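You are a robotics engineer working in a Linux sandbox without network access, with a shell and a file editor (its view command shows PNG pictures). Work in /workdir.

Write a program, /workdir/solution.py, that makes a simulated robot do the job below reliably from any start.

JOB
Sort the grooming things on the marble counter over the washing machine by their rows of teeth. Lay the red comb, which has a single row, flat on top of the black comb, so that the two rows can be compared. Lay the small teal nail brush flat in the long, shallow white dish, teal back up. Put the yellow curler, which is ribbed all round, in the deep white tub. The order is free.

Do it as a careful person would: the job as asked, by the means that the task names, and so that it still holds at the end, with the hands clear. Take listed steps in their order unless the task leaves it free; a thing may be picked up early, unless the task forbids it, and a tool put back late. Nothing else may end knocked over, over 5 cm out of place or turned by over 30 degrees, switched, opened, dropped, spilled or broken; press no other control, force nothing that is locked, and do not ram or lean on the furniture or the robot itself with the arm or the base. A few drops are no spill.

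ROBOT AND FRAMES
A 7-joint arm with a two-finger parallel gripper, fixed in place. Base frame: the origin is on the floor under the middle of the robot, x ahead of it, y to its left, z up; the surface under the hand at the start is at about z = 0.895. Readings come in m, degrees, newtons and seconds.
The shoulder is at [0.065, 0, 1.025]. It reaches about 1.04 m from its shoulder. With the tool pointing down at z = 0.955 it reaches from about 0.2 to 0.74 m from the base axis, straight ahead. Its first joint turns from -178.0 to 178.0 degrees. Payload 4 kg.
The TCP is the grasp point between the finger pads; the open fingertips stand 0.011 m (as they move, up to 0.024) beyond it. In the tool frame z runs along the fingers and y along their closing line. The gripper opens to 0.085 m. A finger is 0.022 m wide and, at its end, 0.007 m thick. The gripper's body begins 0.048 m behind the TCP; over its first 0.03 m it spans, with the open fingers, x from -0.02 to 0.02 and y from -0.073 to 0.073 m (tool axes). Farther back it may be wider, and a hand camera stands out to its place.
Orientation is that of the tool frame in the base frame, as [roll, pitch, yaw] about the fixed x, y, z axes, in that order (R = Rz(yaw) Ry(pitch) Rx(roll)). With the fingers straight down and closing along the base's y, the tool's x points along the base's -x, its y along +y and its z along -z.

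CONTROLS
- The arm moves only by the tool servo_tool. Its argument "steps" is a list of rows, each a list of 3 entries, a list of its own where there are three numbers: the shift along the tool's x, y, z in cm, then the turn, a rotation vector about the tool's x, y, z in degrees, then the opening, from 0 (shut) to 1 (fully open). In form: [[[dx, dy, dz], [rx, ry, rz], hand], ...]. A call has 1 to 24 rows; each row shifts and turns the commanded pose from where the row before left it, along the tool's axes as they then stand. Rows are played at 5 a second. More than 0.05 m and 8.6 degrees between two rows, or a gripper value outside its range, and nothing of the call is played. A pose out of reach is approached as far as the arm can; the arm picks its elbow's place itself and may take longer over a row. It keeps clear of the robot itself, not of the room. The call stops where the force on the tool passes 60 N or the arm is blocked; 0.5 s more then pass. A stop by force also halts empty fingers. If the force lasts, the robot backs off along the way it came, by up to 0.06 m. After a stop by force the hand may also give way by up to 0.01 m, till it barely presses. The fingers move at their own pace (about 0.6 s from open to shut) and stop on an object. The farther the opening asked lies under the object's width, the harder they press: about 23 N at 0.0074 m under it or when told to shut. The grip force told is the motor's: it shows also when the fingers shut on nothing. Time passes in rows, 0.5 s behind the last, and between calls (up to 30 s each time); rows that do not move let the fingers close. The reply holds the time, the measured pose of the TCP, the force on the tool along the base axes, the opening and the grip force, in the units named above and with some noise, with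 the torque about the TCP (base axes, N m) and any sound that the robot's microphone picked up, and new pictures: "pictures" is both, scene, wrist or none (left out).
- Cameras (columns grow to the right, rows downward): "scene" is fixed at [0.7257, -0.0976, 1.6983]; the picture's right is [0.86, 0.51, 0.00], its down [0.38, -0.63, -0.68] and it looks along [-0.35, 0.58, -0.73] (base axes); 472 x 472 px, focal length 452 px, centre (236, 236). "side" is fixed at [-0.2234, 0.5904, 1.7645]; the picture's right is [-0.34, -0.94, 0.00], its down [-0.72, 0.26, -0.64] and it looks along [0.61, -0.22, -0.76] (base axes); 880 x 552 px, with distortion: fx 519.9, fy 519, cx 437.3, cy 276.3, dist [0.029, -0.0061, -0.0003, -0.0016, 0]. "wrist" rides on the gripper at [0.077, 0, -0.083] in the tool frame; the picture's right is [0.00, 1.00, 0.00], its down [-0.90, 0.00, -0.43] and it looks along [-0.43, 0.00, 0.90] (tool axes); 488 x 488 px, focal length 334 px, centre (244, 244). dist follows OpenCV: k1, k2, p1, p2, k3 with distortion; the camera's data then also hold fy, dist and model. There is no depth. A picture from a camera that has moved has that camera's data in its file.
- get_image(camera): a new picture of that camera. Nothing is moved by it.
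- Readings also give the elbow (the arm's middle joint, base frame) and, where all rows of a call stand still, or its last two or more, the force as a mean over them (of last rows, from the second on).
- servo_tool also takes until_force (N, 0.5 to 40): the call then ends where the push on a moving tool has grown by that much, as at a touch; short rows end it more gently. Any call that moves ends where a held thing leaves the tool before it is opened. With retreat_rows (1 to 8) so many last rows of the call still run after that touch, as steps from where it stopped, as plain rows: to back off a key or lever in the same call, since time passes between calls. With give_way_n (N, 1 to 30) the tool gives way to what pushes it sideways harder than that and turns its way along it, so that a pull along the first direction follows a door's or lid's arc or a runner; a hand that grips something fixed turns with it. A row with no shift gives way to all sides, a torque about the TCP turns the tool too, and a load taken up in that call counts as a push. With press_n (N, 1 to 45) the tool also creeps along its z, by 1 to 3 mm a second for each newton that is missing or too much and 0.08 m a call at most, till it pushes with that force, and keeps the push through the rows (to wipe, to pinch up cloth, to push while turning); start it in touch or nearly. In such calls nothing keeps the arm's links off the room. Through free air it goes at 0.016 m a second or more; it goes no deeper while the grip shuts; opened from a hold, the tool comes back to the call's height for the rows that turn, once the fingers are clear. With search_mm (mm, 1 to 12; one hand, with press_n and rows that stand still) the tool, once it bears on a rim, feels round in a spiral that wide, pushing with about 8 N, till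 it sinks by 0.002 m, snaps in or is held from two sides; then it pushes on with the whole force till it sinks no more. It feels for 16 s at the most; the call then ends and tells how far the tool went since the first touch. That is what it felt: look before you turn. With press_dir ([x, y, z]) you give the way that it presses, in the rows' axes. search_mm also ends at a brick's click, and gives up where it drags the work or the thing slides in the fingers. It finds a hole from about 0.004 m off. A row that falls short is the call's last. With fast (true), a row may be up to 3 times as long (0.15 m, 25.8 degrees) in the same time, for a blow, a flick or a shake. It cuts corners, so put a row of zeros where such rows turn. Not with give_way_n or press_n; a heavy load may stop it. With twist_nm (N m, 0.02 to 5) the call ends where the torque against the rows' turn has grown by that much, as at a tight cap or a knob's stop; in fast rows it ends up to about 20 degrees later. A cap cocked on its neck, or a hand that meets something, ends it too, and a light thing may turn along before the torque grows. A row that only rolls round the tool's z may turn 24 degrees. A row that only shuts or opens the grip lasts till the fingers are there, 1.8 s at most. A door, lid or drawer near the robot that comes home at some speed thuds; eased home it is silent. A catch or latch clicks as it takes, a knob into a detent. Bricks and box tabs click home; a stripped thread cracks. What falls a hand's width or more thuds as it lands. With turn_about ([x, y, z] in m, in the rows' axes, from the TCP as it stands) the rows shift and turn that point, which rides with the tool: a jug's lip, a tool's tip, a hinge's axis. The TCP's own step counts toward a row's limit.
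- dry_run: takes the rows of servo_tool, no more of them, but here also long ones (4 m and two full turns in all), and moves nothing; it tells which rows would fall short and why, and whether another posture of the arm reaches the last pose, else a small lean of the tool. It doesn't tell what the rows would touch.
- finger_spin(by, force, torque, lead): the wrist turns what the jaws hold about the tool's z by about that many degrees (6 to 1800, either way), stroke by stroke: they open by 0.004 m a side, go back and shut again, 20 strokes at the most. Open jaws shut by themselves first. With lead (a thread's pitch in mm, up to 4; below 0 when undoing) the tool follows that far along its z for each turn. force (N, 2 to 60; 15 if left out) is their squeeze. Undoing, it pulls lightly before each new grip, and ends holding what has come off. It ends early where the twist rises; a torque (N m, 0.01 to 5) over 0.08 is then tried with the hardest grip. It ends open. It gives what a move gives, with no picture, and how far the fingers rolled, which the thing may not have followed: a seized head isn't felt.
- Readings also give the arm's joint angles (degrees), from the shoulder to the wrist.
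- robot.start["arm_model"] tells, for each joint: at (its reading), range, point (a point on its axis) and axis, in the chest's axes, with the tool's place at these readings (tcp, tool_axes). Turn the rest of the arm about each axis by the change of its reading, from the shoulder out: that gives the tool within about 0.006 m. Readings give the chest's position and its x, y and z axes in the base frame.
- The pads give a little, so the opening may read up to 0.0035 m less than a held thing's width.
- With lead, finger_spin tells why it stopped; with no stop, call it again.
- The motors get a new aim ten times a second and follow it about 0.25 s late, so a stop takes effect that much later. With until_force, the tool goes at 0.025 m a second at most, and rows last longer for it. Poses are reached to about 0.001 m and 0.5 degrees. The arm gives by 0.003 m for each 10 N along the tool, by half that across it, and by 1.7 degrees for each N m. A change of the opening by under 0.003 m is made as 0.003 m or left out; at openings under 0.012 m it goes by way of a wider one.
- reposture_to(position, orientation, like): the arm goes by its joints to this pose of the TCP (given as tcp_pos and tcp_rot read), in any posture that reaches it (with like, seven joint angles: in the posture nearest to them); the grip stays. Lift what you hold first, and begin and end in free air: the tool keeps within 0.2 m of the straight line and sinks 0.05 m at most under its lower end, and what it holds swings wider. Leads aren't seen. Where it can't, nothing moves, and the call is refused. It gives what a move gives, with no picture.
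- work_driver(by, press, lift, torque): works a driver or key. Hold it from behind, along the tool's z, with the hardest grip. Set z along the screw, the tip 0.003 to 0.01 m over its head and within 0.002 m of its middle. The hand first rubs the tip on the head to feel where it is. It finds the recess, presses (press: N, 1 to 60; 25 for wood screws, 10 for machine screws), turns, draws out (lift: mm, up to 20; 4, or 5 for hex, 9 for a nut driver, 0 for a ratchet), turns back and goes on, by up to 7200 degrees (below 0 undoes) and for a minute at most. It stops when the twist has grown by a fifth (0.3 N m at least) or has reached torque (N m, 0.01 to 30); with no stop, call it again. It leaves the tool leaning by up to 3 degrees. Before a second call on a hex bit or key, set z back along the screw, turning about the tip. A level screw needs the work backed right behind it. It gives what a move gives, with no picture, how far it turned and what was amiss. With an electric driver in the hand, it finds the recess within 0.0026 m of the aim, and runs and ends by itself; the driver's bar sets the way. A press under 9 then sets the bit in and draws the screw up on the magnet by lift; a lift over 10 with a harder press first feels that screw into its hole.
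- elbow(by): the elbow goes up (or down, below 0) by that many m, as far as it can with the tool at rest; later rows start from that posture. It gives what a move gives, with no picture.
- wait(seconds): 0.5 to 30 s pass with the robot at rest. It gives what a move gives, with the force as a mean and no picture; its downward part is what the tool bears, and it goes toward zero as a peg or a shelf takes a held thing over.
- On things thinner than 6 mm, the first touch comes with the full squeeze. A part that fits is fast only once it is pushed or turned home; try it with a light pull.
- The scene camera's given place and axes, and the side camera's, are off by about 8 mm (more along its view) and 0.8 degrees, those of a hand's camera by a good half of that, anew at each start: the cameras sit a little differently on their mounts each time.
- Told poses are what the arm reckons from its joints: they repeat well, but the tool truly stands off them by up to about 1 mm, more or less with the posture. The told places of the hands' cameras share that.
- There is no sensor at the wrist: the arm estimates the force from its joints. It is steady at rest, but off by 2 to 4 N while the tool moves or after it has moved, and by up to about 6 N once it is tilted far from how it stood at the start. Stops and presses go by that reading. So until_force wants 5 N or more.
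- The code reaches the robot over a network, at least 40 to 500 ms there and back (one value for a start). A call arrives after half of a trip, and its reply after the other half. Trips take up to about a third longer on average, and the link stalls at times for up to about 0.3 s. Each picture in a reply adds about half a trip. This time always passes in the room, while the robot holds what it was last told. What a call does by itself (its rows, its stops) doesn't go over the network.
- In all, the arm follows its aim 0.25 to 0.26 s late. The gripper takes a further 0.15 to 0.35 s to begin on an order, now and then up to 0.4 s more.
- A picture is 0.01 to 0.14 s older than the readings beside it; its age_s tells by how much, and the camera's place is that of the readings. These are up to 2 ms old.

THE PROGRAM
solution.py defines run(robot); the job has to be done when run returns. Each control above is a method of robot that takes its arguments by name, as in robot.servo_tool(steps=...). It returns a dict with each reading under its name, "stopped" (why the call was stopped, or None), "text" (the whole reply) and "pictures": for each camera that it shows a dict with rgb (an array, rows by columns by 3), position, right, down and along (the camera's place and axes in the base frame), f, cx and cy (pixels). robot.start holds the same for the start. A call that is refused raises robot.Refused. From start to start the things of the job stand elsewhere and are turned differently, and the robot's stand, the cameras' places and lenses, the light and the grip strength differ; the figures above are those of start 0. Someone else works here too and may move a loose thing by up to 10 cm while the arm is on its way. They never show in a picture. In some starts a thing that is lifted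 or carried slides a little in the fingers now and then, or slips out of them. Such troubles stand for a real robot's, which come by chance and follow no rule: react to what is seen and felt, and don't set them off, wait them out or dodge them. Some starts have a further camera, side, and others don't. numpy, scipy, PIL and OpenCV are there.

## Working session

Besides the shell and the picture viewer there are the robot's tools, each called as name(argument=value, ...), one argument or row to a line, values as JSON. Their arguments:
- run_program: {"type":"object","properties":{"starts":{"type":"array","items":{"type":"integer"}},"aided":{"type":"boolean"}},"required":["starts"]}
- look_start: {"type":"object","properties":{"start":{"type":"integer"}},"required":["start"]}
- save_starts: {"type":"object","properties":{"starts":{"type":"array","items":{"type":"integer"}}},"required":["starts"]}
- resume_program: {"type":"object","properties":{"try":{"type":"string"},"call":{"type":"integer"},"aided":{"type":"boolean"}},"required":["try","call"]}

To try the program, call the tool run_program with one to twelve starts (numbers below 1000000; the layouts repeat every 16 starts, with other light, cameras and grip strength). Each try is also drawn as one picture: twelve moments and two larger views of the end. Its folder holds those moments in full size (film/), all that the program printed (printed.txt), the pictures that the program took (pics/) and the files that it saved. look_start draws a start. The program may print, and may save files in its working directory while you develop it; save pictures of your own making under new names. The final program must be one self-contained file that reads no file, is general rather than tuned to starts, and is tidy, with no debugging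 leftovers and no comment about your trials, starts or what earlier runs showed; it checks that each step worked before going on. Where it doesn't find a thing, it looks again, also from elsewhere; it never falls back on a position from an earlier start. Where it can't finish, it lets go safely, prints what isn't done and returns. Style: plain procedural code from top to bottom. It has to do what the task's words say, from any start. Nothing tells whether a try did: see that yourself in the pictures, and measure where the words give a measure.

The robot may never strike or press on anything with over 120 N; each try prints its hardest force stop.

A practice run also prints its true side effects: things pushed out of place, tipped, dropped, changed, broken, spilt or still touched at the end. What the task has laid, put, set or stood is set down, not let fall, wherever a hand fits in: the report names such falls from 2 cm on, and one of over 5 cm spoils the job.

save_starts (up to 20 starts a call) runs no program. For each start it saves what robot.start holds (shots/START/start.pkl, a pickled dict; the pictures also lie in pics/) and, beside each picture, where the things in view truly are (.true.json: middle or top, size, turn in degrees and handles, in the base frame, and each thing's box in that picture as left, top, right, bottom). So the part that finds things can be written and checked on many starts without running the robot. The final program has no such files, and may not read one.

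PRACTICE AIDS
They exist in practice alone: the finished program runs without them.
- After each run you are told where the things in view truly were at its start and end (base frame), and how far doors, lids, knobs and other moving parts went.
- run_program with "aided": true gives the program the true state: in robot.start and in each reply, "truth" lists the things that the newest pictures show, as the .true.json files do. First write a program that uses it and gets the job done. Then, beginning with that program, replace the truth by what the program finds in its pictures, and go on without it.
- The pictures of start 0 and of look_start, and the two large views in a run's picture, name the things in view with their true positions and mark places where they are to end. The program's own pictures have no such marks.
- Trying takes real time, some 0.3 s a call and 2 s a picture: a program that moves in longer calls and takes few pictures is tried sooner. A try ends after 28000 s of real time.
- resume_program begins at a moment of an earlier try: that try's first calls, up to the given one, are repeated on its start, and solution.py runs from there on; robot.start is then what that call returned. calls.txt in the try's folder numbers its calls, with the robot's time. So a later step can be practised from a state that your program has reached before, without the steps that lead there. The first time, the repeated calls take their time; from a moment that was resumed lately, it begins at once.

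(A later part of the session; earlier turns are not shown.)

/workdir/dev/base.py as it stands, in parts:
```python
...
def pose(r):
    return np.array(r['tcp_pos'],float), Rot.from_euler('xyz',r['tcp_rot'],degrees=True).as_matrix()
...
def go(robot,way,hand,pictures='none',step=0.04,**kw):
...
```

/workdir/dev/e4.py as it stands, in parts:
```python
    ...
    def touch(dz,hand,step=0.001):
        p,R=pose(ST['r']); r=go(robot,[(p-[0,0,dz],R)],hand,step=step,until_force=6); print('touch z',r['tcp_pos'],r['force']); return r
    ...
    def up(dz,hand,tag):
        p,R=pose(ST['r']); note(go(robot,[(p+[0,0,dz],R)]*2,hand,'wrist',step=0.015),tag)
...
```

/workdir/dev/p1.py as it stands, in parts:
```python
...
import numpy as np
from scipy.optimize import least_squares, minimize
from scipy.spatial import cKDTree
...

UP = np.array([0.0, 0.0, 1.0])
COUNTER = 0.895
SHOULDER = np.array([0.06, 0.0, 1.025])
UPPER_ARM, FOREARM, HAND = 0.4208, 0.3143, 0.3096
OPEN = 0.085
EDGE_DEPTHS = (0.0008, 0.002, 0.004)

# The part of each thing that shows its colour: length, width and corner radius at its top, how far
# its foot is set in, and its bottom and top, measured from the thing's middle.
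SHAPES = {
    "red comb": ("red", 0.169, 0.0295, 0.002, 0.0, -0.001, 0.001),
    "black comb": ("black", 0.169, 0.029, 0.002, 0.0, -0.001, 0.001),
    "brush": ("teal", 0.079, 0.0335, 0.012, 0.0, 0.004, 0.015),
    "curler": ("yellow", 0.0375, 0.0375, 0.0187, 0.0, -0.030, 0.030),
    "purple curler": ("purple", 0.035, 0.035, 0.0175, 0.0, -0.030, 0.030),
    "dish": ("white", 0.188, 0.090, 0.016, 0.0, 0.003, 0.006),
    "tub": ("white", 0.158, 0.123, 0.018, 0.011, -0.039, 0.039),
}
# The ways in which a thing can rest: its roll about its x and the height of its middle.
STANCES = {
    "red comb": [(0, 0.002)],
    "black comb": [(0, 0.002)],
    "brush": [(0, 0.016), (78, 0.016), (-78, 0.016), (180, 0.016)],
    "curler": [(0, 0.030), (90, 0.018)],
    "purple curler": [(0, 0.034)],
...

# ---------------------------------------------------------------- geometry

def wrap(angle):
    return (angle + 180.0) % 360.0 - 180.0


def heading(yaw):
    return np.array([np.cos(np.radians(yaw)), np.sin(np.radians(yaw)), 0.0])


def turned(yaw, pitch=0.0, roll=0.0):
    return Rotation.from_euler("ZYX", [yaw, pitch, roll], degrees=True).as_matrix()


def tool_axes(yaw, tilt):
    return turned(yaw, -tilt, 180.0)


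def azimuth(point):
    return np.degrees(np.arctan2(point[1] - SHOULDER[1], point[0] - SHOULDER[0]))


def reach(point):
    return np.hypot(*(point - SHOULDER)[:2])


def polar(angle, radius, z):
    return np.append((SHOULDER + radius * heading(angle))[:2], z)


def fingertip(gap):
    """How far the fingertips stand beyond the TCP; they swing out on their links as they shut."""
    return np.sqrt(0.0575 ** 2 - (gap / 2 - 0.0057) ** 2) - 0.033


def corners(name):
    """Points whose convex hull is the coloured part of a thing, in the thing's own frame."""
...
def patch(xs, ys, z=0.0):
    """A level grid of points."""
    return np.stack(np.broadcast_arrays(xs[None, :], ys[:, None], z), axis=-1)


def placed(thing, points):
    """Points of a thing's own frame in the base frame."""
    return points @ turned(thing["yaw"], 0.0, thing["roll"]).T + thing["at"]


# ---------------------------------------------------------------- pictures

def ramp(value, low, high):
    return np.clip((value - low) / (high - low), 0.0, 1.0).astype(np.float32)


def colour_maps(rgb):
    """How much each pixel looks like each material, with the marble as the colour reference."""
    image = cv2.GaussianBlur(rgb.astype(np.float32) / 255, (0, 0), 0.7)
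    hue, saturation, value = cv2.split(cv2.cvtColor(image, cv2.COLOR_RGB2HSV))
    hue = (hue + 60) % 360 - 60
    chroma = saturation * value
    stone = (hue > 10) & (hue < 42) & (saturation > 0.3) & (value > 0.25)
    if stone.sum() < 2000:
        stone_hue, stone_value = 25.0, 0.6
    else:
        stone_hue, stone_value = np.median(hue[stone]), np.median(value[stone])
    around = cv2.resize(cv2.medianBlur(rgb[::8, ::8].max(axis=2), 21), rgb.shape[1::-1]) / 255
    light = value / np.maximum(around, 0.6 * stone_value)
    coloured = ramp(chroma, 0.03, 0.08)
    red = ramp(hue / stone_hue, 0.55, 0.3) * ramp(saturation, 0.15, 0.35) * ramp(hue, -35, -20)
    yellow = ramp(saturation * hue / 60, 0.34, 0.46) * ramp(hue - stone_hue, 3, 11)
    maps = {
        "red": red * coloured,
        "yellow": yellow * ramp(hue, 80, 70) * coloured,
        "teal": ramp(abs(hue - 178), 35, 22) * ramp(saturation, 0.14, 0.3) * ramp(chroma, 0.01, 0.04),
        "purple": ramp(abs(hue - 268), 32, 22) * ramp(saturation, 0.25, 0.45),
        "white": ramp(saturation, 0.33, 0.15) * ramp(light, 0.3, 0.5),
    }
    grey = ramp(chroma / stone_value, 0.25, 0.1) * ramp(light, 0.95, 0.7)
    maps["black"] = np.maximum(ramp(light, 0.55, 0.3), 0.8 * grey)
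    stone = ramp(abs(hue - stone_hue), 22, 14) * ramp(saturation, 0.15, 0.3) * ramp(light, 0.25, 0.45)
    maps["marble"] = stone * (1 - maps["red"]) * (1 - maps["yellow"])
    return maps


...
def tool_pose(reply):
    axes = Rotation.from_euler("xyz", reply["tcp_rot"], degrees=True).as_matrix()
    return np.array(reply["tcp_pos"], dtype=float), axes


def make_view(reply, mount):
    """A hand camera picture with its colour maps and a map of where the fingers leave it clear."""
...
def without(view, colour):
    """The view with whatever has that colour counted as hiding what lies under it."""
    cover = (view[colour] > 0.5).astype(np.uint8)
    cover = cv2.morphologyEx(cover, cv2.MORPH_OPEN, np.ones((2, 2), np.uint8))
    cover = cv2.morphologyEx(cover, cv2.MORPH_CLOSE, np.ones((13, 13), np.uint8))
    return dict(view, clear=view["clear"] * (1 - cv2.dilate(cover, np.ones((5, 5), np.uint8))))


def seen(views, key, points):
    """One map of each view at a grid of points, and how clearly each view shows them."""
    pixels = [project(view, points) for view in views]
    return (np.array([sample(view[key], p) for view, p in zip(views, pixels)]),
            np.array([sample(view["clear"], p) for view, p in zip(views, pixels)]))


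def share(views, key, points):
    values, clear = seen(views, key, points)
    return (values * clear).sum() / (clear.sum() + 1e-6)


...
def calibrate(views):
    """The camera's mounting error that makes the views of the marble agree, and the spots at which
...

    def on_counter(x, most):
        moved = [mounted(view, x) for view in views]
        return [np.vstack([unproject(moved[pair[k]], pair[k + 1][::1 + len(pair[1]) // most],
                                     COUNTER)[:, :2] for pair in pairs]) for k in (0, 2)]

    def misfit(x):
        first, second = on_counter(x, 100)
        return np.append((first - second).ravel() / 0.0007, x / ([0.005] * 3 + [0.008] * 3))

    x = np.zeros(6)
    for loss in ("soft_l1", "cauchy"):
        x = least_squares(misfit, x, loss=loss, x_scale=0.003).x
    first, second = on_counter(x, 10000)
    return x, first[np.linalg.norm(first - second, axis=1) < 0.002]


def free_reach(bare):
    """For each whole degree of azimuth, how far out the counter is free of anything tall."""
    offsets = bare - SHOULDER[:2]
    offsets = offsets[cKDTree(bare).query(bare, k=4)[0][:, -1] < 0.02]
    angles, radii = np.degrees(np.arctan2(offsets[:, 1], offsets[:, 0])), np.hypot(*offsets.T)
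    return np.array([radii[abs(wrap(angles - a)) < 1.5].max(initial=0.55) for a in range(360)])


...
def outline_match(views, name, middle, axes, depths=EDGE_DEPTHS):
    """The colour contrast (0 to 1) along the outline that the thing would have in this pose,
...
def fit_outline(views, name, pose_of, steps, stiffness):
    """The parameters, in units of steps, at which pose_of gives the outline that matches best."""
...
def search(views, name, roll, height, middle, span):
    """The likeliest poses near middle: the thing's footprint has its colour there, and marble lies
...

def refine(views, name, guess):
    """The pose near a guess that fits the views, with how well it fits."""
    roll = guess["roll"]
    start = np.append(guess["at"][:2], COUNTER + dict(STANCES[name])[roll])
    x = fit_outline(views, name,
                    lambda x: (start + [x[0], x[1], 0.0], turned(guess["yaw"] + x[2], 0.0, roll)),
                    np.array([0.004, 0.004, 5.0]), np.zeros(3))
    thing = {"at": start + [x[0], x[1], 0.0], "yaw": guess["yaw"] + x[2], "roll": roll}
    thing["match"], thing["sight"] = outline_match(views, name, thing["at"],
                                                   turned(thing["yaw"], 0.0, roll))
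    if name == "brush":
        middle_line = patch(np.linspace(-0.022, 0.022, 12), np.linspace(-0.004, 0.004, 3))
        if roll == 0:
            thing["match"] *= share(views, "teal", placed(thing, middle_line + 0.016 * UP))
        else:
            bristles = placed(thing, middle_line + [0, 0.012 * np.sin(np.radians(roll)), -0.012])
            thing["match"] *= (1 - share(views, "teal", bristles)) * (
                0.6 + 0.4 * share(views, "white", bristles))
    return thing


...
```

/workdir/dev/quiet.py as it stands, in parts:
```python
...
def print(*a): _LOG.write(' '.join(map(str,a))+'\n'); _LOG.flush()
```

```bash
cd /workdir; python - <<'E'
s=open('dev/p1.py').read()
s=s.replace('''"teal": ramp(abs(hue - 178), 35, 22) * ramp(saturation, 0.14, 0.3)''','''"teal": ramp(abs(hue - 176), 32, 20) * ramp(saturation, 0.1, 0.22)''')
s=s.replace('"curler": ("yellow", 0.0375, 0.0375, 0.0187,','"curler": ("yellow", 0.0366, 0.0366, 0.0183,')
a=s.index('def refine')
s=s[:a]+'''def likeness(views, name, thing):
    """How far the thing's inner details and surroundings fit its pose, from 0 to 1."""
    if "comb" in name:
        length = np.linspace(-0.08, 0.08, 30)
        sides = [placed(thing, patch(length, side * np.linspace(0.02, 0.035, 4))) for side in (1, -1)]
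        return ramp(min(share(views, "marble", side) for side in sides), -0.2, 0.4)
    if name == "curler" and thing["roll"] == 0:
        ring = np.array([[heading(angle) for angle in range(0, 360, 30)]])
        hole, rim = [share(views, "grey", thing["at"] + 0.03 * UP + radius * ring)
                     for radius in (0.003, 0.013)]
        return ramp(hole / (rim + 1), 1.2, 0.75)
    if name == "brush":
        line = patch(np.linspace(-0.022, 0.022, 12), np.linspace(-0.004, 0.004, 3))
        if thing["roll"] == 0:
            return share(views, "teal", placed(thing, line + 0.016 * UP))
        bristles = placed(thing, line + [0, 0.012 * np.sin(np.radians(thing["roll"])), -0.012])
        return (1 - share(views, "teal", bristles)) * (0.6 + 0.4 * share(views, "white", bristles))
    return 1.0


def refine(views, name, guess):
    """The pose near a guess that fits the views, with how well it fits."""
    roll = guess["roll"]
    start = np.append(guess["at"][:2], COUNTER + dict(STANCES[name])[roll])
    round_top = "curler" in name and roll == 0
    x = fit_outline(views, name,
                    lambda x: (start + [x[0], x[1], 0.0], turned(guess["yaw"] + x[2], 0.0, roll)),
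                    np.array([0.004, 0.004, 0.0 if round_top else 5.0]), np.zeros(3))
    thing = {"at": start + [x[0], x[1], 0.0], "yaw": guess["yaw"] + x[2], "roll": roll, "views": views}
    match, sight = outline_match(views, name, thing["at"], turned(thing["yaw"], 0.0, roll))
    return dict(thing, match=match * likeness(views, name, thing), sight=sight)


def teeth_side(comb):
    """Over 0 where the comb's teeth lie on its +y side, from the ripple along either side."""
    ripple = []
    for side in (1, -1):
        strip = patch(np.arange(-0.075, 0.075, 0.0004), side * np.linspace(0.007, 0.012, 8), 0.002)
        grey, clear = seen(comb["views"], "grey", placed(comb, strip))
        profiles = np.log(grey.mean(axis=1) + 10)
        fine = gaussian_filter1d(profiles, 1) - gaussian_filter1d(profiles, 4)
        whole = minimum_filter1d(clear.min(axis=1), 21)
        ripple.append((abs(fine) * whole).sum() / (whole.sum() + 50) + 1e-4)
    return np.log(ripple[0] / ripple[1])


def lies_in(s, thing, holder):
    """Whether a thing's middle is within the outline of the tub or the dish."""
    return holder in s["things"] and bool(
        (abs(relative(s["things"][holder], thing["at"]))[:2] < np.array(SHAPES[holder][1:3]) / 2).all())


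def on_counter(s, name, thing):
    """Rules out look-alikes that are painted on the basket or the rack."""
    if name in ("tub", "dish") or lies_in(s, thing, "tub") or lies_in(s, thing, "dish"):
        return True
    return reach(thing["at"]) < min(0.72, s["free"][round(azimuth(thing["at"]))] + 0.05)


def locate(s, views, name, middle, span):
    """The pose of a thing within span of middle, or None where the views don't show it.
    A comb's yaw is the one that has its teeth on its -y side."""
    last = s["things"].get(name)
    if name == "black comb":
        views = [without(view, "red") for view in views]
    guesses = [pose for stance in STANCES[name] for pose in search(views, name, *stance, middle, span)]
    fits = [refine(views, name, guess) for guess in guesses + ([last] if last else [])]
    fits = [fit for fit in fits if fit["match"] > 0.28 and fit["sight"] > 0.3 * np.sqrt(len(views))
            and on_counter(s, name, fit)]
    if not fits:
        return None
    thing = max(fits, key=lambda fit: fit["match"] * np.sqrt(min(fit["sight"], 3))
                * (1.15 if last and fit["roll"] == last["roll"] else 1.0))
    if last and abs(wrap(thing["yaw"] - last["yaw"])) > 90:
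        thing = reversed_pose(thing)
    if "comb" in name and teeth_side(thing) > (0.7 if last else 0.0):
        thing = reversed_pose(thing)
    return thing
'''
s=s.replace('''# ---------------------------------------------------------------- pictures
''','''def relative(thing, points):
    """Points of the base frame along and across a thing, from its middle."""
    return (points - thing["at"]) @ turned(thing["yaw"])


def reversed_pose(thing):
    """The same pose, told from the thing's other end."""
    roll = -thing["roll"] if 0 < abs(thing["roll"]) < 90 else thing["roll"]
    return dict(thing, yaw=thing["yaw"] + 180, roll=roll)


# ---------------------------------------------------------------- pictures
''')
s=s.replace("from scipy.optimize","from scipy.ndimage import gaussian_filter1d, minimum_filter1d\nfrom scipy.optimize")
s=s.replace("    def on_counter(x, most):","    def spots(x, most):").replace("on_counter(x, 100)","spots(x, 100)").replace("on_counter(x, 10000)","spots(x, 10000)")
s=s.replace('''

# ---------------------------------------------------------------- geometry''','''

class Setback(Exception):
    """A step didn't work out, so the counter has to be looked over again."""


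# ---------------------------------------------------------------- geometry''')
open('dev/p1.py','w').write(s)
E
cat > dev/p2.py <<'E'


# ---------------------------------------------------------------- the arm's limits and the room

def stretch(tcp, yaw, tilt):
    """How far the wrist is from the shoulder."""
    return np.linalg.norm(tcp - HAND * tool_axes(yaw, tilt)[:, 2] - SHOULDER)


def posture(tcp, yaw, tilt):
    """The joint angles for a hand pose, with the elbow straight up."""
    axes = tool_axes(yaw, tilt)
    wrist = tcp - HAND * axes[:, 2]
    cosine = (stretch(tcp, yaw, tilt) ** 2 - UPPER_ARM ** 2 - FOREARM ** 2) / (2 * UPPER_ARM * FOREARM)
    bend = np.arccos(np.clip(cosine, -1.0, 1.0))
    lift = np.arctan2(reach(wrist), wrist[2] - SHOULDER[2]) - np.arctan2(
        FOREARM * np.sin(bend), UPPER_ARM + FOREARM * np.cos(bend))
    forearm = turned(azimuth(wrist), np.degrees(lift + bend))
    a, b, c = Rotation.from_matrix(forearm.T @ axes).as_euler("ZYZ", degrees=True)
    return np.array([azimuth(wrist), np.degrees(lift), 0.0, np.degrees(bend), -a, b, wrap(180 - c)])


def strain(tcp, yaw, tilt):
    """How awkward a hand pose is for the arm; about 1 where it nears a limit."""
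    joints = posture(tcp, yaw, tilt)
    excess = [(stretch(tcp, yaw, tilt) - STRETCH) / 0.004, (8 - joints[1]) / 20,
              (joints[3] - 130) / 4, (joints[5] - 105) / 4, (abs(joints[6]) - 150) / 15]
    return np.maximum(excess, 0.0).sum() + 0.4 * (joints[6] / 180) ** 2


def clearance(s, tcp, yaw, tilt):
    """The gap between the hand and the tall things at the back of the counter."""
    centres = HAND_BALLS[:, :3] @ tool_axes(yaw, tilt).T + tcp
    gaps = s["walls"].query(centres[:, :2])[0] - HAND_BALLS[:, 3]
    return gaps[centres[:, 2] < WALL_TOP].min(initial=1.0)


def effort(s, tcp, yaw, tilt):
    """The cost of a hand pose, by which the program chooses between ways to do a step."""
    return strain(tcp, yaw, tilt) + max(0.0, 0.04 - clearance(s, tcp, yaw, tilt)) / 0.02


def map_walls(s, free):
    s["free"] = free
    s["walls"] = cKDTree([polar(angle, free[angle] + more, 0.0)[:2]
                          for angle in range(360) for more in np.arange(0.0, 0.4, 0.02)])


def within_reach(tcp, yaw, tilt):
    """The spot drawn in toward the robot as far as the arm's length asks."""
    while stretch(tcp, yaw, tilt) > STRETCH + 0.005 and reach(tcp) > 0.3:
        tcp = tcp - 0.003 * heading(azimuth(tcp))
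    return tcp


# ---------------------------------------------------------------- moving

def hand_pose(s):
    tcp, axes = tool_pose(s["reply"])
    return (tcp, np.degrees(np.arctan2(axes[0, 1], -axes[1, 1])),
            np.degrees(np.arctan2(axes[2, 0], -axes[2, 2])))


def holds(s):
    """Whether the thing that was gripped is still between the fingers."""
    return bool(s["held"]) and abs(s["reply"]["finger_gap"] - s["held"]["grip"]["width"]) < 0.006


def play(s, rows, picture=False, **guard):
    """Run servo rows with the present opening. Tells whether a guard ended them at a touch."""
    for first in range(0, len(rows), 24):
        last = first + 24 >= len(rows)
        steps = [[list(shift), list(turn), s["gap"] / OPEN] for shift, turn in rows[first:first + 24]]
        s["reply"] = s["robot"].servo_tool(steps=steps, pictures="wrist" if picture and last else "none",
                                           **guard)
        stopped = s["reply"]["stopped"]
        if s["held"] and not holds(s):
            raise Setback(f"the {s['held']['name']} slipped out of the fingers")
        if stopped and guard and "as much as was asked" in stopped:
            return True
        if stopped:
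            raise Setback(stopped)
    return False


def move(s, way, step, picture=False, **guard):
    """Go through hand poses on straight lines, by step a row. Tells whether it ended at a touch."""
    tcp, axes = tool_pose(s["reply"])
    rows = []
    for goal, yaw, tilt in way:
        turn = Rotation.from_matrix(axes.T @ tool_axes(yaw, tilt)).as_rotvec(degrees=True)
        count = int(np.ceil(max(np.linalg.norm(goal - tcp) / step, np.linalg.norm(turn) / 7.5, 0.1)))
        for _ in range(count):
            rows.append((axes.T @ (goal - tcp) / count * 100, turn / count))
            axes = axes @ Rotation.from_rotvec(turn / count, degrees=True).as_matrix()
        tcp = goal
    touched = play(s, rows + [STILL], picture, **guard)
    if not touched and np.linalg.norm(hand_pose(s)[0] - tcp) > 0.008:
        raise Setback("the arm fell short of its aim")
    return touched


def set_gap(s, gap, picture=False):
    s["gap"] = gap
    play(s, [STILL] * 3, picture)


def rise(s, by):
    tcp, yaw, tilt = hand_pose(s)
    move(s, [(within_reach(tcp + min(by, 0.03) * UP, yaw, tilt), yaw, tilt),
             (within_reach(tcp + by * UP, yaw, tilt), yaw, tilt)], 0.015)


def route(s, goal, yaw, tilt, height):
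    """Hand poses to goal round the robot, no lower than height. The wrist unwinds on the way, and
    the hand is drawn in from the tall things while it swings."""
    tcp, yaw_now, tilt_now = hand_pose(s)
    wrist = s["reply"]["joint angles"][6]
    twist_now = wrist + wrap(yaw_now - azimuth(tcp) - wrist)
    twist = wrap(yaw - azimuth(goal))
    if abs(twist) > 170 and twist * twist_now < 0:
        twist -= 360 * np.sign(twist)
    start = np.array([azimuth(tcp), reach(tcp), max(tcp[2], height), twist_now, tilt_now])
    end = np.array([azimuth(goal), reach(goal), max(goal[2], height), twist, tilt])
    count = int(max(abs(end[0] - start[0]) / 6, abs(end[3] - start[3]) / 22))
    stations = [start] + list(np.linspace(start, end, count + 2 if count else 0)) + [end]
    way = []
    for k, (angle, radius, z, twist, lean) in enumerate(stations):
        while (0 < k < len(stations) - 1 and radius > 0.36
               and clearance(s, polar(angle, radius, z), angle + twist, lean) < 0.025):
            radius -= 0.01
        way.append((within_reach(polar(angle, radius, z), angle + twist, lean), angle + twist, lean))
    return way + [(goal, yaw, tilt)]


def travel(s, goal, yaw, tilt, picture=False):
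    """Take the empty hand to a pose, passing over everything that stands on the counter."""
    move(s, route(s, within_reach(goal, yaw, tilt), yaw, tilt, COUNTER + 0.125), 0.035, picture)


def lower(s, goal, yaw, tilt, step=0.005, picture=False):
    """Go down gently. A touch far above the goal is tried once more, as the force reading wanders."""
    for _ in range(2):
        touched = move(s, [(goal, yaw, tilt)], step, picture, until_force=6)
        if not touched or hand_pose(s)[0][2] - goal[2] < 0.012:
            return touched
        rise(s, 0.004)
    raise Setback("something is in the way under the hand")


# ---------------------------------------------------------------- looking

def look(s):
    """The hand camera's view from where the hand stands."""
    if "wrist" not in (s["reply"].get("pictures") or {}):
        play(s, [STILL], picture=True)
    return make_view(s["reply"], s["mount"])


def known(s, name):
    if name not in s["things"]:
        raise Setback(f"the {name} isn't in sight")
    return s["things"][name]


def track(s, name):
    """Find a thing anew near its last place. Tells whether it was seen."""
    thing = locate(s, [look(s)], name, known(s, name)["at"], 0.18)
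    if thing:
        s["things"][name] = thing
    return thing is not None


def shift_between(name, old, new):
    """How far the farthest-moved point of a thing is from where it was."""
    return np.linalg.norm(placed(old, corners(name)) - placed(new, corners(name)), axis=1).max()


def survey(s, turn):
    """Look the counter over and find everything. Each turn looks from somewhere else."""
    home, yaw = polar(45, 0.40, 1.18), 145.0
    if turn:
        travel(s, home, yaw, 0.0)
    s["reply"] = s["robot"].reposture_to(position=home.tolist(), orientation=[180.0, 0.0, yaw],
                                         like=posture(home, yaw, 0.0).tolist())
    s["gap"] = OPEN
    pictures = []
    for angle, radius, z, twist, tilt in LOOKOUTS:
        angle += (0, -7, 4)[turn % 3]
        travel(s, polar(angle, radius, z), angle + twist + (0, 15, -15)[turn % 3], tilt, picture=True)
        pictures.append(s["reply"])
    if not s["mount"].any():
        calibration = calibrate([make_view(reply, s["mount"]) for reply in pictures])
        if calibration is None:
            raise Setback("the marble's pattern isn't clear enough to calibrate the camera")
        s["mount"] = calibration[0]
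        map_walls(s, free_reach(calibration[1]))
    s["views"] = [make_view(reply, s["mount"]) for reply in pictures]
    for name in SHAPES:
        thing = locate(s, s["views"], name, polar(50, 0.55, 0.0), 0.48)
        if thing:
            s["things"][name] = thing
        elif not (name == "black comb" and red_hides_black(s)):
            s["things"].pop(name, None)


def inspect(s, name):
    """Look at a thing from close above it."""
    middle = known(s, name)["at"]
    twist = wrap(hand_pose(s)[1] - azimuth(hand_pose(s)[0]))
    over = np.append(middle[:2], 2 * middle[2] - COUNTER + 0.11)
    poses = [(over - back * heading(azimuth(over)), azimuth(over) + turn, tilt)
             for back in (0.0, 0.04) for turn in range(-150, 151, 30) for tilt in (0, 10, 20)]
    s["gap"] = OPEN
    travel(s, *min(poses, key=lambda pose: effort(s, *pose) + np.linalg.norm(pose[0] - over) * 3
                   + abs(wrap(pose[1] - azimuth(over)) - twist) / 500 + pose[2] / 50), picture=True)
    return track(s, name)


# ---------------------------------------------------------------- taking and setting down

def grip_pose(thing, grip):
    """The hand pose for a grip, which tells: the hand's turn against the thing, its tilt, where the
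    fingertips go (ahead of the thing's middle, and over the counter), and the thing's width."""
    yaw = thing["yaw"] + grip["turn"]
    tips = np.append(thing["at"][:2], COUNTER + grip["height"]) + grip["ahead"] * heading(yaw)
    return tips - fingertip(grip["width"]) * tool_axes(yaw, grip["tilt"])[:, 2], yaw, grip["tilt"]


def close_in(s, name, choose_grip):
    """Bring the open fingers round a thing in stages. It is looked at in each, and followed if it
    has moved."""
    grip, stage = choose_grip(s), 0
    for _ in range(16):
        before = s["things"][name]
        tcp, yaw, tilt = grip_pose(before, grip)
        if stage == 0:
            travel_gap, s["gap"] = grip["gap"], max(grip["gap"], s["gap"])
            travel(s, tcp + 0.1 * UP, yaw, max(tilt, 0.0), picture=True)
            s["gap"] = travel_gap
        elif stage == 1:
            lower(s, within_reach(tcp + 0.05 * UP, yaw, tilt), yaw, max(tilt, 0.0), picture=True)
        else:
            move(s, [(within_reach(tcp + 0.05 * UP, yaw, tilt), yaw, tilt)], 0.01)
            lower(s, tcp + grip.get("feel", 0.0) * UP, yaw, tilt, picture=tilt >= 0)
            if tilt < 0:
                return grip
        in_sight = track(s, name)
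        if stage == 0 and not in_sight or s["things"][name]["roll"] != before["roll"]:
            raise Setback(f"the {name} no longer lies as it did")
        if not in_sight or shift_between(name, before, s["things"][name]) > (0.015, 0.006, 0.01)[stage]:
            grip, stage = choose_grip(s), 0
        elif stage < 2:
            stage += 1
        else:
            s["things"][name] = before
            return grip
    raise Setback(f"the {name} doesn't stay in place")


def fit_in_hand(s):
    """How the held thing looks shifted along the pads (x, z) and pivoted between them."""
    held = s["held"]
    tcp, tool = tool_pose(s["reply"])

    def pose_of(x):
        return (tcp + tool @ (held["offset"] + [x[0], x[3], x[1]]),
                tool @ turned(0.0, x[2]) @ held["axes"])

    return fit_outline([look(s)], held["name"], pose_of, np.array([0.006, 0.003, 5.0, 0.001]),
                       np.array([0.003, 0.005, 0.005, 0.01]))[:3]


def take(s, name, choose_grip):
    """Grip a thing and note how it sits in the hand."""
    grip = close_in(s, name, choose_grip)
    thing = s["things"][name]
    tcp, yaw, tilt = grip_pose(thing, grip)
    if grip.get("feel"):
        if lower(s, tcp - 0.005 * UP, yaw, tilt, step=0.001):
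            tcp[2] = hand_pose(s)[0][2] + 0.002
        move(s, [(tcp, yaw, tilt)], 0.005)
    elif hand_pose(s)[0][2] > tcp[2] + 0.002:
        rise(s, 0.002)
    set_gap(s, 0.0, picture=True)
    tcp, tool = tool_pose(s["reply"])
    s["held"] = {"name": name, "grip": grip, "from": hand_pose(s), "pivot": 0.0,
                 "offset": (thing["at"] - tcp) @ tool * [1, 0, 1],
                 "axes": tool.T @ turned(thing["yaw"], 0.0, thing["roll"])}
    if not holds(s):
        raise Setback(f"the fingers didn't get hold of the {name}")
    s["held"]["first fit"] = fit_in_hand(s)
    return grip


def mind_slide(s):
    """Allow for how the held thing has slid and pivoted since it was gripped."""
    held = s["held"]
    along, down, pivot = fit_in_hand(s) - held["first fit"]
    if max(abs(along), abs(down)) > 0.003 or abs(pivot) > 4:
        held["offset"] = held["offset"] + [along, 0.0, down]
        held["axes"] = turned(0.0, pivot) @ held["axes"]
        held["pivot"] += pivot


def pose_holding(s, middle, yaw, tilt):
    """The hand pose that has the held thing's middle at that spot, undoing any pivoting."""
    tilt -= np.clip(s["held"]["pivot"], -15, 15)
    return middle - tool_axes(yaw, tilt) @ s["held"]["offset"], yaw, tilt


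def carry(s, middle, yaw, tilt, picture=False):
    """Take the held thing's middle to a spot, just high enough to pass over what is on the way."""
    held = s["held"]
    goal = pose_holding(s, middle, yaw, tilt)
    stops = [hand_pose(s)[0]] + [pose[0] for pose in route(s, *goal, held["from"][0][2])]
    path = cKDTree(np.linspace(stops[:-1], stops[1:], 8).reshape(-1, 3)[:, :2])
    headroom = 0.024
    for name, thing in s["things"].items():
        outline = placed(thing, corners(name))
        if (name != held["name"] and not lies_in(s, thing, "tub")
                and path.query(outline[:, :2])[0].min() < SHAPES[held["name"]][1] / 2 + 0.035):
            headroom = max(headroom, outline[:, 2].max() - COUNTER + 0.012)
    move(s, route(s, *goal, held["from"][0][2] + headroom), 0.02, picture)


def release(s):
    """Open the fingers just clear of the thing and lift them off it."""
    gap = min(s["reply"]["finger_gap"] + 0.008, OPEN)
    s["held"] = None
    set_gap(s, gap)
    rise(s, 0.08)


def set_down(s, middle, yaw, tilt):
    """Lower the held thing till it rests with its middle at that spot, and let go."""
    tcp, yaw, tilt = pose_holding(s, middle, yaw, tilt)
    if not lower(s, tcp + 0.007 * UP, yaw, tilt):
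        lower(s, tcp - 0.004 * UP, yaw, tilt, step=0.001)
    name = s["held"]["name"]
    axes = tool_axes(yaw, tilt) @ s["held"]["axes"]
    roll = np.degrees(np.arctan2(axes[2, 1], axes[2, 2]))
    release(s)
    s["things"][name] = {"at": middle, "yaw": np.degrees(np.arctan2(axes[1, 0], axes[0, 0])),
                         "roll": min(dict(STANCES[name]), key=lambda r: abs(wrap(r - roll)))}
    if name == "curler" and s["things"][name]["roll"] == 0:
        s["things"][name]["yaw"] = 0.0


def let_go(s):
    """After a setback: put whatever is still held back where it was taken, and lift the hand."""
    try:
        if holds(s):
            tcp, yaw, tilt = s["held"]["from"]
            rise(s, 0.015)
            move(s, route(s, tcp + 0.03 * UP, yaw, tilt, hand_pose(s)[0][2]), 0.02)
            lower(s, tcp - 0.003 * UP, yaw, tilt, step=0.002)
    except (Setback, s["robot"].Refused) as trouble:
        print("Setback:", trouble)
    try:
        release(s)
    except (Setback, s["robot"].Refused) as trouble:
        print("Setback:", trouble)


# ---------------------------------------------------------------- righting a toppled thing

def bare_share(views, points):
    """The part of these points at which some view shows marble."""
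    marble, clear = seen(views, "marble", points)
    return (marble * clear).max(axis=0).mean()


def clear_spot(s, name):
    """A bare part of the counter with room for the hand to swing over it."""
    def cost(spot):
        around = spot + patch(np.linspace(-0.07, 0.07, 15), np.linspace(-0.07, 0.07, 15))
        tall = [np.linalg.norm(thing["at"] - spot) for other, thing in s["things"].items()
                if other != name and thing["at"][2] > COUNTER + 0.01]
        swings = [effort(s, spot + 0.04 * UP, azimuth(spot) + side, tilt)
                  for side in (90, -90) for tilt in (-35, 55)]
        return 15 * (1 - bare_share(s["views"], around)) + 3 * ramp(np.array(tall), 0.2, 0.14).sum() + max(swings)

    return min((polar(angle, radius, COUNTER) for angle in range(25, 81, 4)
                for radius in np.arange(0.36, 0.55, 0.03)), key=cost)


def toppled_grip(s, name):
    """A grip from straight above across a lying curler or a brush that isn't on its bristles."""
    turn, width = (90, 0.036) if name == "curler" else (0, 0.034)
    grips = [{"turn": turn + flip, "tilt": 0.0, "ahead": 0.0, "height": 0.007, "width": width,
              "gap": 0.055} for flip in (0, 180)]
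    return min(grips, key=lambda grip: effort(s, *grip_pose(s["things"][name], grip)))


def turning_grip(s, name):
    """A grip from which raising the hand's tilt rolls the thing toward upright."""
    thing = s["things"][name]
    if name == "curler":
        grip = {"ahead": 0.0105, "height": 0.0115, "width": 0.036, "gap": 0.06}
    elif thing["roll"] == 180:
        grip = {"ahead": -0.002, "height": 0.0095, "width": 0.080, "gap": OPEN}
    else:
        grip = {"ahead": 0.0035, "height": 0.013, "width": 0.080, "gap": OPEN}
    turns = (90, -90) if thing["roll"] in (90, 180) else (-90 * np.sign(thing["roll"]),)
    return min((dict(grip, turn=turn, tilt=-35.0) for turn in turns),
               key=lambda grip: effort(s, *grip_pose(thing, grip)))


def set_upright(s, name):
    """Move a toppled thing to a clear spot and roll it upright there by quarter turns."""
    spot = clear_spot(s, name)
    middle = spot + (s["things"][name]["at"][2] - COUNTER) * UP
    take(s, name, lambda s: toppled_grip(s, name))
    yaws = (90, -90) if name == "curler" else (0,)
    yaw = min((azimuth(spot) + turn for turn in yaws), key=lambda yaw: effort(s, middle, yaw, 0.0))
    carry(s, middle + 0.02 * UP, yaw, 0.0)
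    set_down(s, middle, yaw, 0.0)
    for _ in range(3):
        if not inspect(s, name):
            break
        thing = s["things"][name]
        if thing["roll"] == 0:
            return
        take(s, name, lambda s: turning_grip(s, name))
        _, yaw, tilt = hand_pose(s)
        tilt += min(90, abs(thing["roll"]) + 2)
        middle = np.append(s["things"][name]["at"][:2], COUNTER + STANCES[name][0][1] + 0.001)
        rise(s, 0.03)
        move(s, [pose_holding(s, middle + 0.02 * UP, yaw, tilt)], 0.01)
        set_down(s, middle, yaw, tilt)
    raise Setback(f"the {name} didn't come upright")


# ---------------------------------------------------------------- the curler

def tub_plan(s):
    """Where the curler's middle goes, in the half of the tub that the purple one leaves free, and
    the yaw and tilt with which the hand gets over the rim."""
    tub = known(s, "tub")
    yaw = tub["yaw"] + 180 * (abs(wrap(tub["yaw"] - azimuth(tub["at"]))) > 90)
    taken = s["things"].get("purple curler", tub)["at"] - tub["at"]
    middle = tub["at"] + (0.016 if taken @ heading(yaw) < -0.01 else -0.016) * heading(yaw)
    middle[2] = COUNTER + FLOOR + 0.03
    over = middle + 0.125 * UP
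    tilt = next((tilt for tilt in range(14, 44) if stretch(over, yaw, tilt) < STRETCH + 0.004), 44)
    return middle, yaw, tilt


def inspect_tub(s):
    middle, yaw, tilt = tub_plan(s)
    s["gap"] = 0.06
    travel(s, middle + 0.145 * UP, yaw, tilt + 3, picture=True)
    if not track(s, "tub"):
        raise Setback("the tub isn't where it was")
    for name in ("purple curler", "curler"):
        thing = locate(s, [look(s)], name, middle, 0.09)
        if thing:
            s["things"][name] = thing
        elif name in s["things"] and lies_in(s, s["things"][name], "tub"):
            del s["things"][name]


def curler_grip(s):
    """A grip with the tilt that the tub asks for, so shallow that the finger links stay over its rim."""
    tilt = tub_plan(s)[2]
    free_length = 0.040 * np.cos(np.radians(tilt)) - 0.0135 * np.sin(np.radians(tilt))
    height = 2 * STANCES["tub"][0][1] - FLOOR - free_length
    grips = [{"turn": turn, "tilt": tilt, "ahead": 0.005, "height": height, "width": 0.037, "gap": 0.06}
             for turn in range(0, 360, 10)]
    return min(grips, key=lambda grip: effort(s, *grip_pose(s["things"]["curler"], grip)))


def curler_done(s):
    return "curler" in s["things"] and lies_in(s, s["things"]["curler"], "tub")


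def curler_job(s):
    inspect_tub(s)
    if curler_done(s):
        return False
    if known(s, "curler")["roll"]:
        set_upright(s, "curler")
    tilt = take(s, "curler", curler_grip)["tilt"]
    middle, yaw, _ = tub_plan(s)
    porch = middle - 0.13 * heading(azimuth(middle))
    carry(s, porch + 0.02 * UP, yaw, tilt, picture=True)
    mind_slide(s)
    move(s, [pose_holding(s, spot + 0.088 * UP, yaw, tilt) for spot in (porch, middle)], 0.02, picture=True)
    if not track(s, "tub"):
        raise Setback("the tub isn't where it was")
    track(s, "purple curler") if "purple curler" in s["things"] else None
    mind_slide(s)
    middle, yaw, _ = tub_plan(s)
    move(s, [pose_holding(s, middle + 0.085 * UP, yaw, tilt)], 0.02)
    set_down(s, middle, yaw, tilt)
    inspect_tub(s)
    if not curler_done(s):
        raise Setback("the curler isn't in the tub")
    return True


# ---------------------------------------------------------------- the brush

def dish_plan(s, tilt):
    """The spot for the brush's middle and the hand's yaw there, with their cost."""
    dish = known(s, "dish")
    plans = []
    for along in np.linspace(-0.024, 0.024, 7):
        middle = np.append(placed(dish, np.array([along, 0.0, 0.0]))[:2], COUNTER + FLOOR + 0.016)
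        for yaw in (dish["yaw"], dish["yaw"] + 180):
            plans.append((effort(s, middle + 0.04 * UP, yaw, tilt) + 20 * abs(along), middle, yaw))
    return min(plans, key=lambda plan: plan[0])


def brush_grip(s):
    """A grip across the brush's back, tilted only where the arm needs that."""
    brush = s["things"]["brush"]
    grips = [{"turn": turn, "tilt": tilt, "ahead": 0.0, "height": 0.015, "width": 0.034, "gap": 0.055}
             for turn in (0, 180) for tilt in (0.0, 10.0, 20.0)]
    return min(grips, key=lambda grip: effort(s, *grip_pose(brush, grip)) + grip["tilt"] / 10
               + dish_plan(s, grip["tilt"])[0])


def brush_done(s):
    brush, dish = s["things"].get("brush"), s["things"].get("dish")
    if not brush or not dish or brush["roll"]:
        return False
    return bool((abs(relative(dish, placed(brush, corners("brush"))))[:, :2] < DISH_FLOOR / 2).all())


def brush_job(s):
    known(s, "dish")
    if not inspect(s, "brush"):
        raise Setback("the brush isn't where it was")
    if brush_done(s):
        return False
    if s["things"]["brush"]["roll"]:
        set_upright(s, "brush")
    tilt = take(s, "brush", brush_grip)["tilt"]
    for _ in range(3):
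        before = s["things"]["dish"]
        _, middle, yaw = dish_plan(s, tilt)
        carry(s, middle + 0.02 * UP, yaw, tilt, picture=True)
        if not track(s, "dish"):
            break
        dish = s["things"]["dish"]
        if shift_between("dish", before, dish) < 0.012:
            mind_slide(s)
            middle = np.append(placed(dish, relative(before, middle))[:2], middle[2])
            set_down(s, middle, yaw + dish["yaw"] - before["yaw"], tilt)
            if inspect(s, "brush") and brush_done(s):
                return True
            raise Setback("the brush doesn't lie flat in the dish")
    raise Setback("the dish isn't where it was")


# ---------------------------------------------------------------- the combs

def red_hides_black(s):
    red, black = s["things"].get("red comb"), s["things"].get("black comb")
    return bool(red and black) and np.linalg.norm(red["at"] - black["at"]) < 0.04


def comb_grip(s):
    """The end that the camera faces and the place along the comb that suit both taking and laying."""
    red, black = s["things"]["red comb"], s["things"]["black comb"]

    def cost(grip):
        along = grip["ahead"] * np.cos(np.radians(grip["turn"]))
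        fingers = patch(along + np.linspace(-0.014, 0.014, 10),
                        np.outer((-1, 1), np.linspace(0.019, 0.032, 5)).ravel())
        return 15 * abs(along) + sum(
            effort(s, *grip_pose(comb, grip)) + 8 * (1 - bare_share(s["views"] + comb["views"], placed(comb, fingers)))
            for comb in (red, black))

    grip = min(({"turn": turn, "tilt": 0.0, "ahead": ahead, "height": 0.0005, "width": 0.030, "gap": 0.044,
                 "feel": 0.005} for turn in (0, 180) for ahead in np.linspace(-0.04, 0.04, 9)), key=cost)
    if (abs(relative(black, grip_pose(red, grip)[0]))[:2] < [0.095, 0.024]).all():
        grip.update(height=0.0055, feel=0.0)  # the black comb is under it and must stay down
    return grip


def comb_done(s):
    """The red comb covers the black one's place, teeth the same way, and no black shows round it."""
    red, black = s["things"].get("red comb"), s["things"].get("black comb")
    if not red or not black:
        return False
    along, across, _ = abs(relative(black, red["at"]))
    if along > 0.008 or across > 0.004 or abs(wrap(red["yaw"] - black["yaw"])) > 3:
        return False
    length, width = np.linspace(-0.08, 0.08, 30), np.linspace(-0.01, 0.01, 6)
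    margins = [grid for side in (1, -1) for grid in (patch(length, side * np.linspace(0.021, 0.025, 3)),
                                                     patch(side * np.linspace(0.095, 0.1, 3), width))]
    return max(share(red["views"], "black", placed(red, grid)) for grid in margins) < 0.5


def comb_job(s):
    known(s, "red comb")
    if not red_hides_black(s) and not inspect(s, "black comb"):
        raise Setback("the black comb isn't where it was")
    if not inspect(s, "red comb"):
        raise Setback("the red comb isn't where it was")
    if comb_done(s):
        return False
    grip = take(s, "red comb", comb_grip)
    for _ in range(3):
        before = s["things"]["black comb"]
        yaw = before["yaw"] + grip["turn"]
        beside = min((before["at"] + side * heading(yaw + 90) + 0.028 * UP for side in (0.045, -0.045)),
                     key=lambda spot: effort(s, *pose_holding(s, spot, yaw, 0.0)) + reach(spot))
        carry(s, beside, yaw, 0.0, picture=True)
        if not track(s, "black comb"):
            break
        black = s["things"]["black comb"]
        if shift_between("black comb", before, black) < 0.012:
            mind_slide(s)
            middle, yaw = black["at"] + 0.004 * UP, black["yaw"] + grip["turn"]
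            carry(s, middle + 0.02 * UP, yaw, 0.0)
            set_down(s, middle, yaw, 0.0)
            if inspect(s, "red comb") and comb_done(s):
                return True
            raise Setback("the red comb doesn't lie squarely on the black one")
    raise Setback("the black comb isn't where it was")


# ---------------------------------------------------------------- the whole job

def run(robot):
    jobs = {"the curler in the tub": (curler_job, curler_done),
            "the brush in the dish": (brush_job, brush_done),
            "the red comb on the black one": (comb_job, comb_done)}
    s = {"robot": robot, "reply": robot.start, "gap": OPEN, "held": None, "things": {},
         "mount": np.zeros(6)}
    map_walls(s, np.full(360, 0.55))
    setbacks = dict.fromkeys(jobs, 0)
    for turn in range(ROUNDS):
        aim = None
        try:
            survey(s, turn)
            handled = False
            for aim, (job, done) in jobs.items():
                if not done(s) and setbacks[aim] < TRIES:
                    handled |= job(s)
            if not handled:
                break
        except (Setback, robot.Refused) as trouble:
            print("Setback:", trouble)
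            if aim:
                setbacks[aim] += 1
            let_go(s)
    missing = [aim for aim, (_, done) in jobs.items() if not done(s)]
    print("Not done: " + ", ".join(missing) if missing else "All three things are in their places.")
E
python - <<'E'
s=open('/workdir/dev/p1.py').read()
a=s.index('UP = np'); b=s.index('# The part of each thing')
s=s[:a]+'''UP = np.array([0.0, 0.0, 1.0])
STILL = ((0.0, 0.0, 0.0), (0.0, 0.0, 0.0))
COUNTER = 0.895
WALL_TOP = COUNTER + 0.4  # nothing at the back of the counter stands taller
FLOOR = 0.004  # thickness of the tub's and the dish's floor
DISH_FLOOR = np.array([0.166, 0.068])
EDGE_DEPTHS = (0.0008, 0.002, 0.004)  # how far to either side of an outline colours are compared
ROUNDS, TRIES = 14, 4

SHOULDER = np.array([0.06, 0.0, 1.025])
UPPER_ARM, FOREARM, HAND = 0.4208, 0.3143, 0.3096
STRETCH = 0.72  # the farthest that the wrist is meant to go from the shoulder
OPEN = 0.085
# Balls that cover the camera, the gripper and the wrist: x, y, z in the tool frame, and radius.
HAND_BALLS = np.array([[0.085, 0.02, -0.09, 0.03], [0.085, -0.02, -0.09, 0.03], [-0.05, 0.0, -0.1, 0.03],
                       [0.0, 0.035, -0.06, 0.03], [0.0, -0.035, -0.06, 0.03], [0.0, 0.0, -0.2, 0.055],
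                       [0.0, 0.0, -0.31, 0.06]])
# Where the counter is looked over from: azimuth, reach, z, yaw less azimuth, and tilt.
LOOKOUTS = [(45, 0.40, 1.18, 100, 0), (87, 0.48, 1.31, 0, 20), (68, 0.50, 1.33, 0, 22),
            (47, 0.50, 1.33, 0, 30), (27, 0.50, 1.33, 0, 28), (40, 0.44, 1.15, -70, 0)]

'''+s[b:]
# order matters: holders are found before what may lie in them
a=s.index('SHAPES = {'); b=s.index('# The ways in which')
s=s[:a]+'''SHAPES = {
    "tub": ("white", 0.158, 0.123, 0.018, 0.011, -0.039, 0.039),
    "dish": ("white", 0.188, 0.090, 0.016, 0.0, 0.003, 0.006),
    "purple curler": ("purple", 0.035, 0.035, 0.0175, 0.0, -0.030, 0.030),
    "curler": ("yellow", 0.0366, 0.0366, 0.0183, 0.0, -0.030, 0.030),
    "brush": ("teal", 0.079, 0.0335, 0.012, 0.0, 0.004, 0.015),
    "red comb": ("red", 0.169, 0.0295, 0.002, 0.0, -0.001, 0.001),
    "black comb": ("black", 0.169, 0.029, 0.002, 0.0, -0.001, 0.001),
}
'''+s[b:]
open('/workdir/dev/p1.py','w').write(s)
E
cd /workdir; cat dev/p1.py dev/p2.py > dev/prog.py; python -m pyflakes dev/prog.py 2>&1 | head; python -c "
import sys; sys.path.insert(0,'dev'); import prog"
```

```text
python3.13: No module named pyflakes
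```

```bash
cd /workdir; df -h . | tail -1; python - <<'E'
s=open('dev/prog.py').read()
def rep(a,b,n=1):
    global s
    assert s.count(a)==n,(a,s.count(a))
    s=s.replace(a,b)
rep('''def share(views, key, points):
    values, clear = seen(views, key, points)
    return (values * clear).sum() / (clear.sum() + 1e-6)''','''def share(views, key, points, unseen=0.0):
    """The mean of one map at a grid of points, or unseen where no view shows them."""
    values, clear = seen(views, key, points)
    return ((values * clear).sum() + unseen) / (clear.sum() + 1)''')
rep('''    if "comb" in name:
        length = np.linspace(-0.08, 0.08, 30)''','''    if name == "black comb":
        length = np.linspace(-0.08, 0.08, 30)''')
rep('share(views, "marble", side) for','share(views, "marble", side, unseen=1.0) for')
rep('''    round_top = "curler" in name and roll == 0
    x = fit_outline(views, name,
                    lambda x: (start + [x[0], x[1], 0.0], turned(guess["yaw"] + x[2], 0.0, roll)),
                    np.array([0.004, 0.004, 0.0 if round_top else 5.0]), np.zeros(3))
    thing = {"at": start + [x[0], x[1], 0.0], "yaw": guess["yaw"] + x[2], "roll": roll, "views": views}
''','''    yaw, yaw_step = (0.0, 0.0) if "curler" in name and roll == 0 else (guess["yaw"], 5.0)
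    x = fit_outline(views, name, lambda x: (start + [x[0], x[1], 0.0], turned(yaw + x[2], 0.0, roll)),
                    np.array([0.004, 0.004, yaw_step]), np.zeros(3))
    thing = {"at": start + [x[0], x[1], 0.0], "yaw": yaw + x[2], "roll": roll, "views": views}
''')
rep('(1.15 if last and fit["roll"] == last["roll"] else 1.0)','(1.15 if last and last["views"] and fit["roll"] == last["roll"] else 1.0)')
rep('''    move(s, [(within_reach(tcp + min(by, 0.03) * UP, yaw, tilt), yaw, tilt),
             (within_reach(tcp + by * UP, yaw, tilt), yaw, tilt)], 0.015)''','''    way = [tcp + min(by, 0.025) * UP] + [within_reach(tcp + by * UP, yaw, tilt)] * (by > 0.025)
    move(s, [(spot, yaw, tilt) for spot in way], 0.015)''')
rep('''        elif not (name == "black comb" and red_hides_black(s)):
''','''        elif name in ("curler", "brush", "red comb"):
''')
rep('''            travel_gap, s["gap"] = grip["gap"], max(grip["gap"], s["gap"])
            travel(s, tcp + 0.1 * UP, yaw, max(tilt, 0.0), picture=True)
            s["gap"] = travel_gap
''','''            s["gap"] = OPEN
            travel(s, tcp + 0.1 * UP, yaw, max(tilt, 0.0), picture=True)
            s["gap"] = grip["gap"]
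''')
rep('''            grip, stage = choose_grip(s), 0
        elif stage < 2:''','''            if stage == 2:
                rise(s, 0.05)
            grip, stage = choose_grip(s), 0
        elif stage < 2:''')
rep('''        lower(s, tcp - 0.004 * UP, yaw, tilt, step=0.001)
    name = s["held"]["name"]
    axes = tool_axes(yaw, tilt) @ s["held"]["axes"]
    roll = np.degrees(np.arctan2(axes[2, 1], axes[2, 2]))
    release(s)
    s["things"][name] = {"at": middle, "yaw": np.degrees(np.arctan2(axes[1, 0], axes[0, 0])),
                         "roll": min(dict(STANCES[name]), key=lambda r: abs(wrap(r - roll)))}
    if name == "curler" and s["things"][name]["roll"] == 0:
        s["things"][name]["yaw"] = 0.0
''','''        lower(s, tcp - 0.005 * UP, yaw, tilt, step=0.001)
    held = s["held"]
    release(s)
    s["things"][held["name"]].update(at=middle, yaw=yaw - held["grip"]["turn"], views=[])
''')
rep('''            tcp, yaw, tilt = s["held"]["from"]
            rise(s, 0.015)
            move(s, route(s, tcp + 0.03 * UP, yaw, tilt, hand_pose(s)[0][2]), 0.02)
''','''            tcp, yaw, tilt = s["held"]["from"]
            headroom = 0.095 if lies_in(s, {"at": hand_pose(s)[0]}, "tub") else 0.045
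            move(s, route(s, tcp + 0.015 * UP, yaw, tilt, tcp[2] + headroom), 0.02)
''')
rep('''    if not red or not black:
        return False
    along''','''    if not red or not black or not red["views"]:
        return False
    along''')
rep('''    track(s, "purple curler") if "purple curler" in s["things"] else None
''','''    if "purple curler" in s["things"]:
        track(s, "purple curler")
''')
open('dev/prog.py','w').write(s)
E
cat > dev/tail.py <<'E'


# ---- practice instrumentation (not part of the final program)
import pickle as _pk, time as _tm, traceback as _tb, builtins as _bi
_LOG = open('trace.txt', 'w'); _REPLIES = []
def _log(*a): _LOG.write(' '.join(map(str, a)) + '\n'); _LOG.flush()
def print(*a): _log('PRINT', *a); _bi.print(*a)
def _where():
    return '>'.join(f.name for f in _tb.extract_stack()[:-2] if f.filename == __file_name and f.name not in ('run', '_run', 'w', 'move', '<module>', 'play', '_play'))
__file_name = _log.__code__.co_filename
_play0 = play
def play(s, rows, picture=False, **guard):
    try:
        return _play0(s, rows, picture, **guard)
    finally:
        r = s['reply']; tcp, yaw, tilt = hand_pose(s)
        pic = 'wrist' in (r.get('pictures') or {})
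        if pic: r['tag'] = _where(); _REPLIES.append(r)
        _log(f"t{r['t']:.0f} {_where()} n{len(rows)} {np.round(tcp, 4)} rel{wrap(yaw - azimuth(tcp)):.0f} tilt{tilt:.0f} gap{r['finger_gap']:.4f} J{np.round(r['joint angles']).astype(int)} F{r['force']}", f'PIC{len(_REPLIES) - 1}' * pic, (r['stopped'] or '')[:60])
_locate0 = locate
def locate(s, views, name, middle, span):
    t = _tm.process_time(); th = _locate0(s, views, name, middle, span)
    _log('    ->', name, None if th is None else f"{np.round(th['at'][:2], 4)} yaw{wrap(th['yaw']):.1f} roll{th['roll']} m{th['match']:.2f} s{th['sight']:.2f}", f'{_tm.process_time() - t:.1f}s')
    return th
_fit0 = fit_in_hand
def fit_in_hand(s):
    x = _fit0(s); _log('    -> in hand', np.round(x * [1000, 1000, 1], 1)); return x
_run0 = run
_S = {}
_map0 = map_walls
def map_walls(s, free):
    _S['s'] = s; _map0(s, free); _log('mount', np.round(s['mount'] * 1000, 1), 'free', np.round(free[10:100:5], 2))
def run(robot):
    try:
        _run0(robot)
    finally:
        s = _S['s']
        _pk.dump((_REPLIES, s['mount'], s['free']), open('log2.pkl', 'wb'))
E
cat dev/prog.py dev/tail.py > solution.py; python -c "
import solution" ; rm -f trace.txt
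```

```text
/dev/vda        252G  2.3G   79G   3% /
```

run_program(
  starts=[48],
)

```text
start 48: the program ran to its end; ended at 188 s after 60 calls; force stops 0; side effects: none; picture: runs/008_start48/film.png
truly, at the start (base frame, m): comb middle [0.35, 0.389, 0.897], turned 120.0 degrees; comb middle [0.546, 0.252, 0.897], turned 12.0 degrees; bench nail brush middle [0.239, 0.488, 0.911], turned 125.0 degrees; wax disc dish top [0.181, 0.639, 0.899], turned -45.0 degrees; hair curler middle [0.38, 0.26, 0.925], turned -91.0 degrees; white plastic tub top [0.689, 0.499, 0.899], turned -45.0 degrees; cotton wool ball middle [0.39, 0.424, 0.902]; washing machine programme dial middle [0.34, 0.19, 0.757], turned to 0.0 degrees (shut 0.0, open 270.0)
truly, at the end (base frame, m): comb middle [0.544, 0.254, 0.901], turned 12.0 degrees; comb middle [0.546, 0.252, 0.897], turned 12.0 degrees; bench nail brush middle [0.201, 0.626, 0.915], turned -44.0 degrees; wax disc dish top [0.181, 0.639, 0.899], turned -45.0 degrees; hair curler middle [0.677, 0.49, 0.929], turned -116.0 degrees; white plastic tub top [0.689, 0.5, 0.899], turned -45.0 degrees; cotton wool ball middle [0.39, 0.424, 0.902]; white plastic tub middle [0.689, 0.5, 0.934], turned -45.0 degrees
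truly, parts that move: washing machine programme dial turns from 0 (shut) to 270 (open) degrees: 0 at the start, 0 to 0 on the way, 0 at the end; right woven basket lid turns from 0 (shut) to 92 (open) degrees: -0 at the start, -0 to -0 on the way, -0 at the end; towel radiator return valve turns from 0 (shut) to 180 (open) degrees: 180 at the start, 180 to 180 on the way, 180 at the end; washing machine door turns from 0 (shut) to 125 (open) degrees: 0 at the start, 0 to 0 on the way, 0 at the end
All three things are in their places.
```

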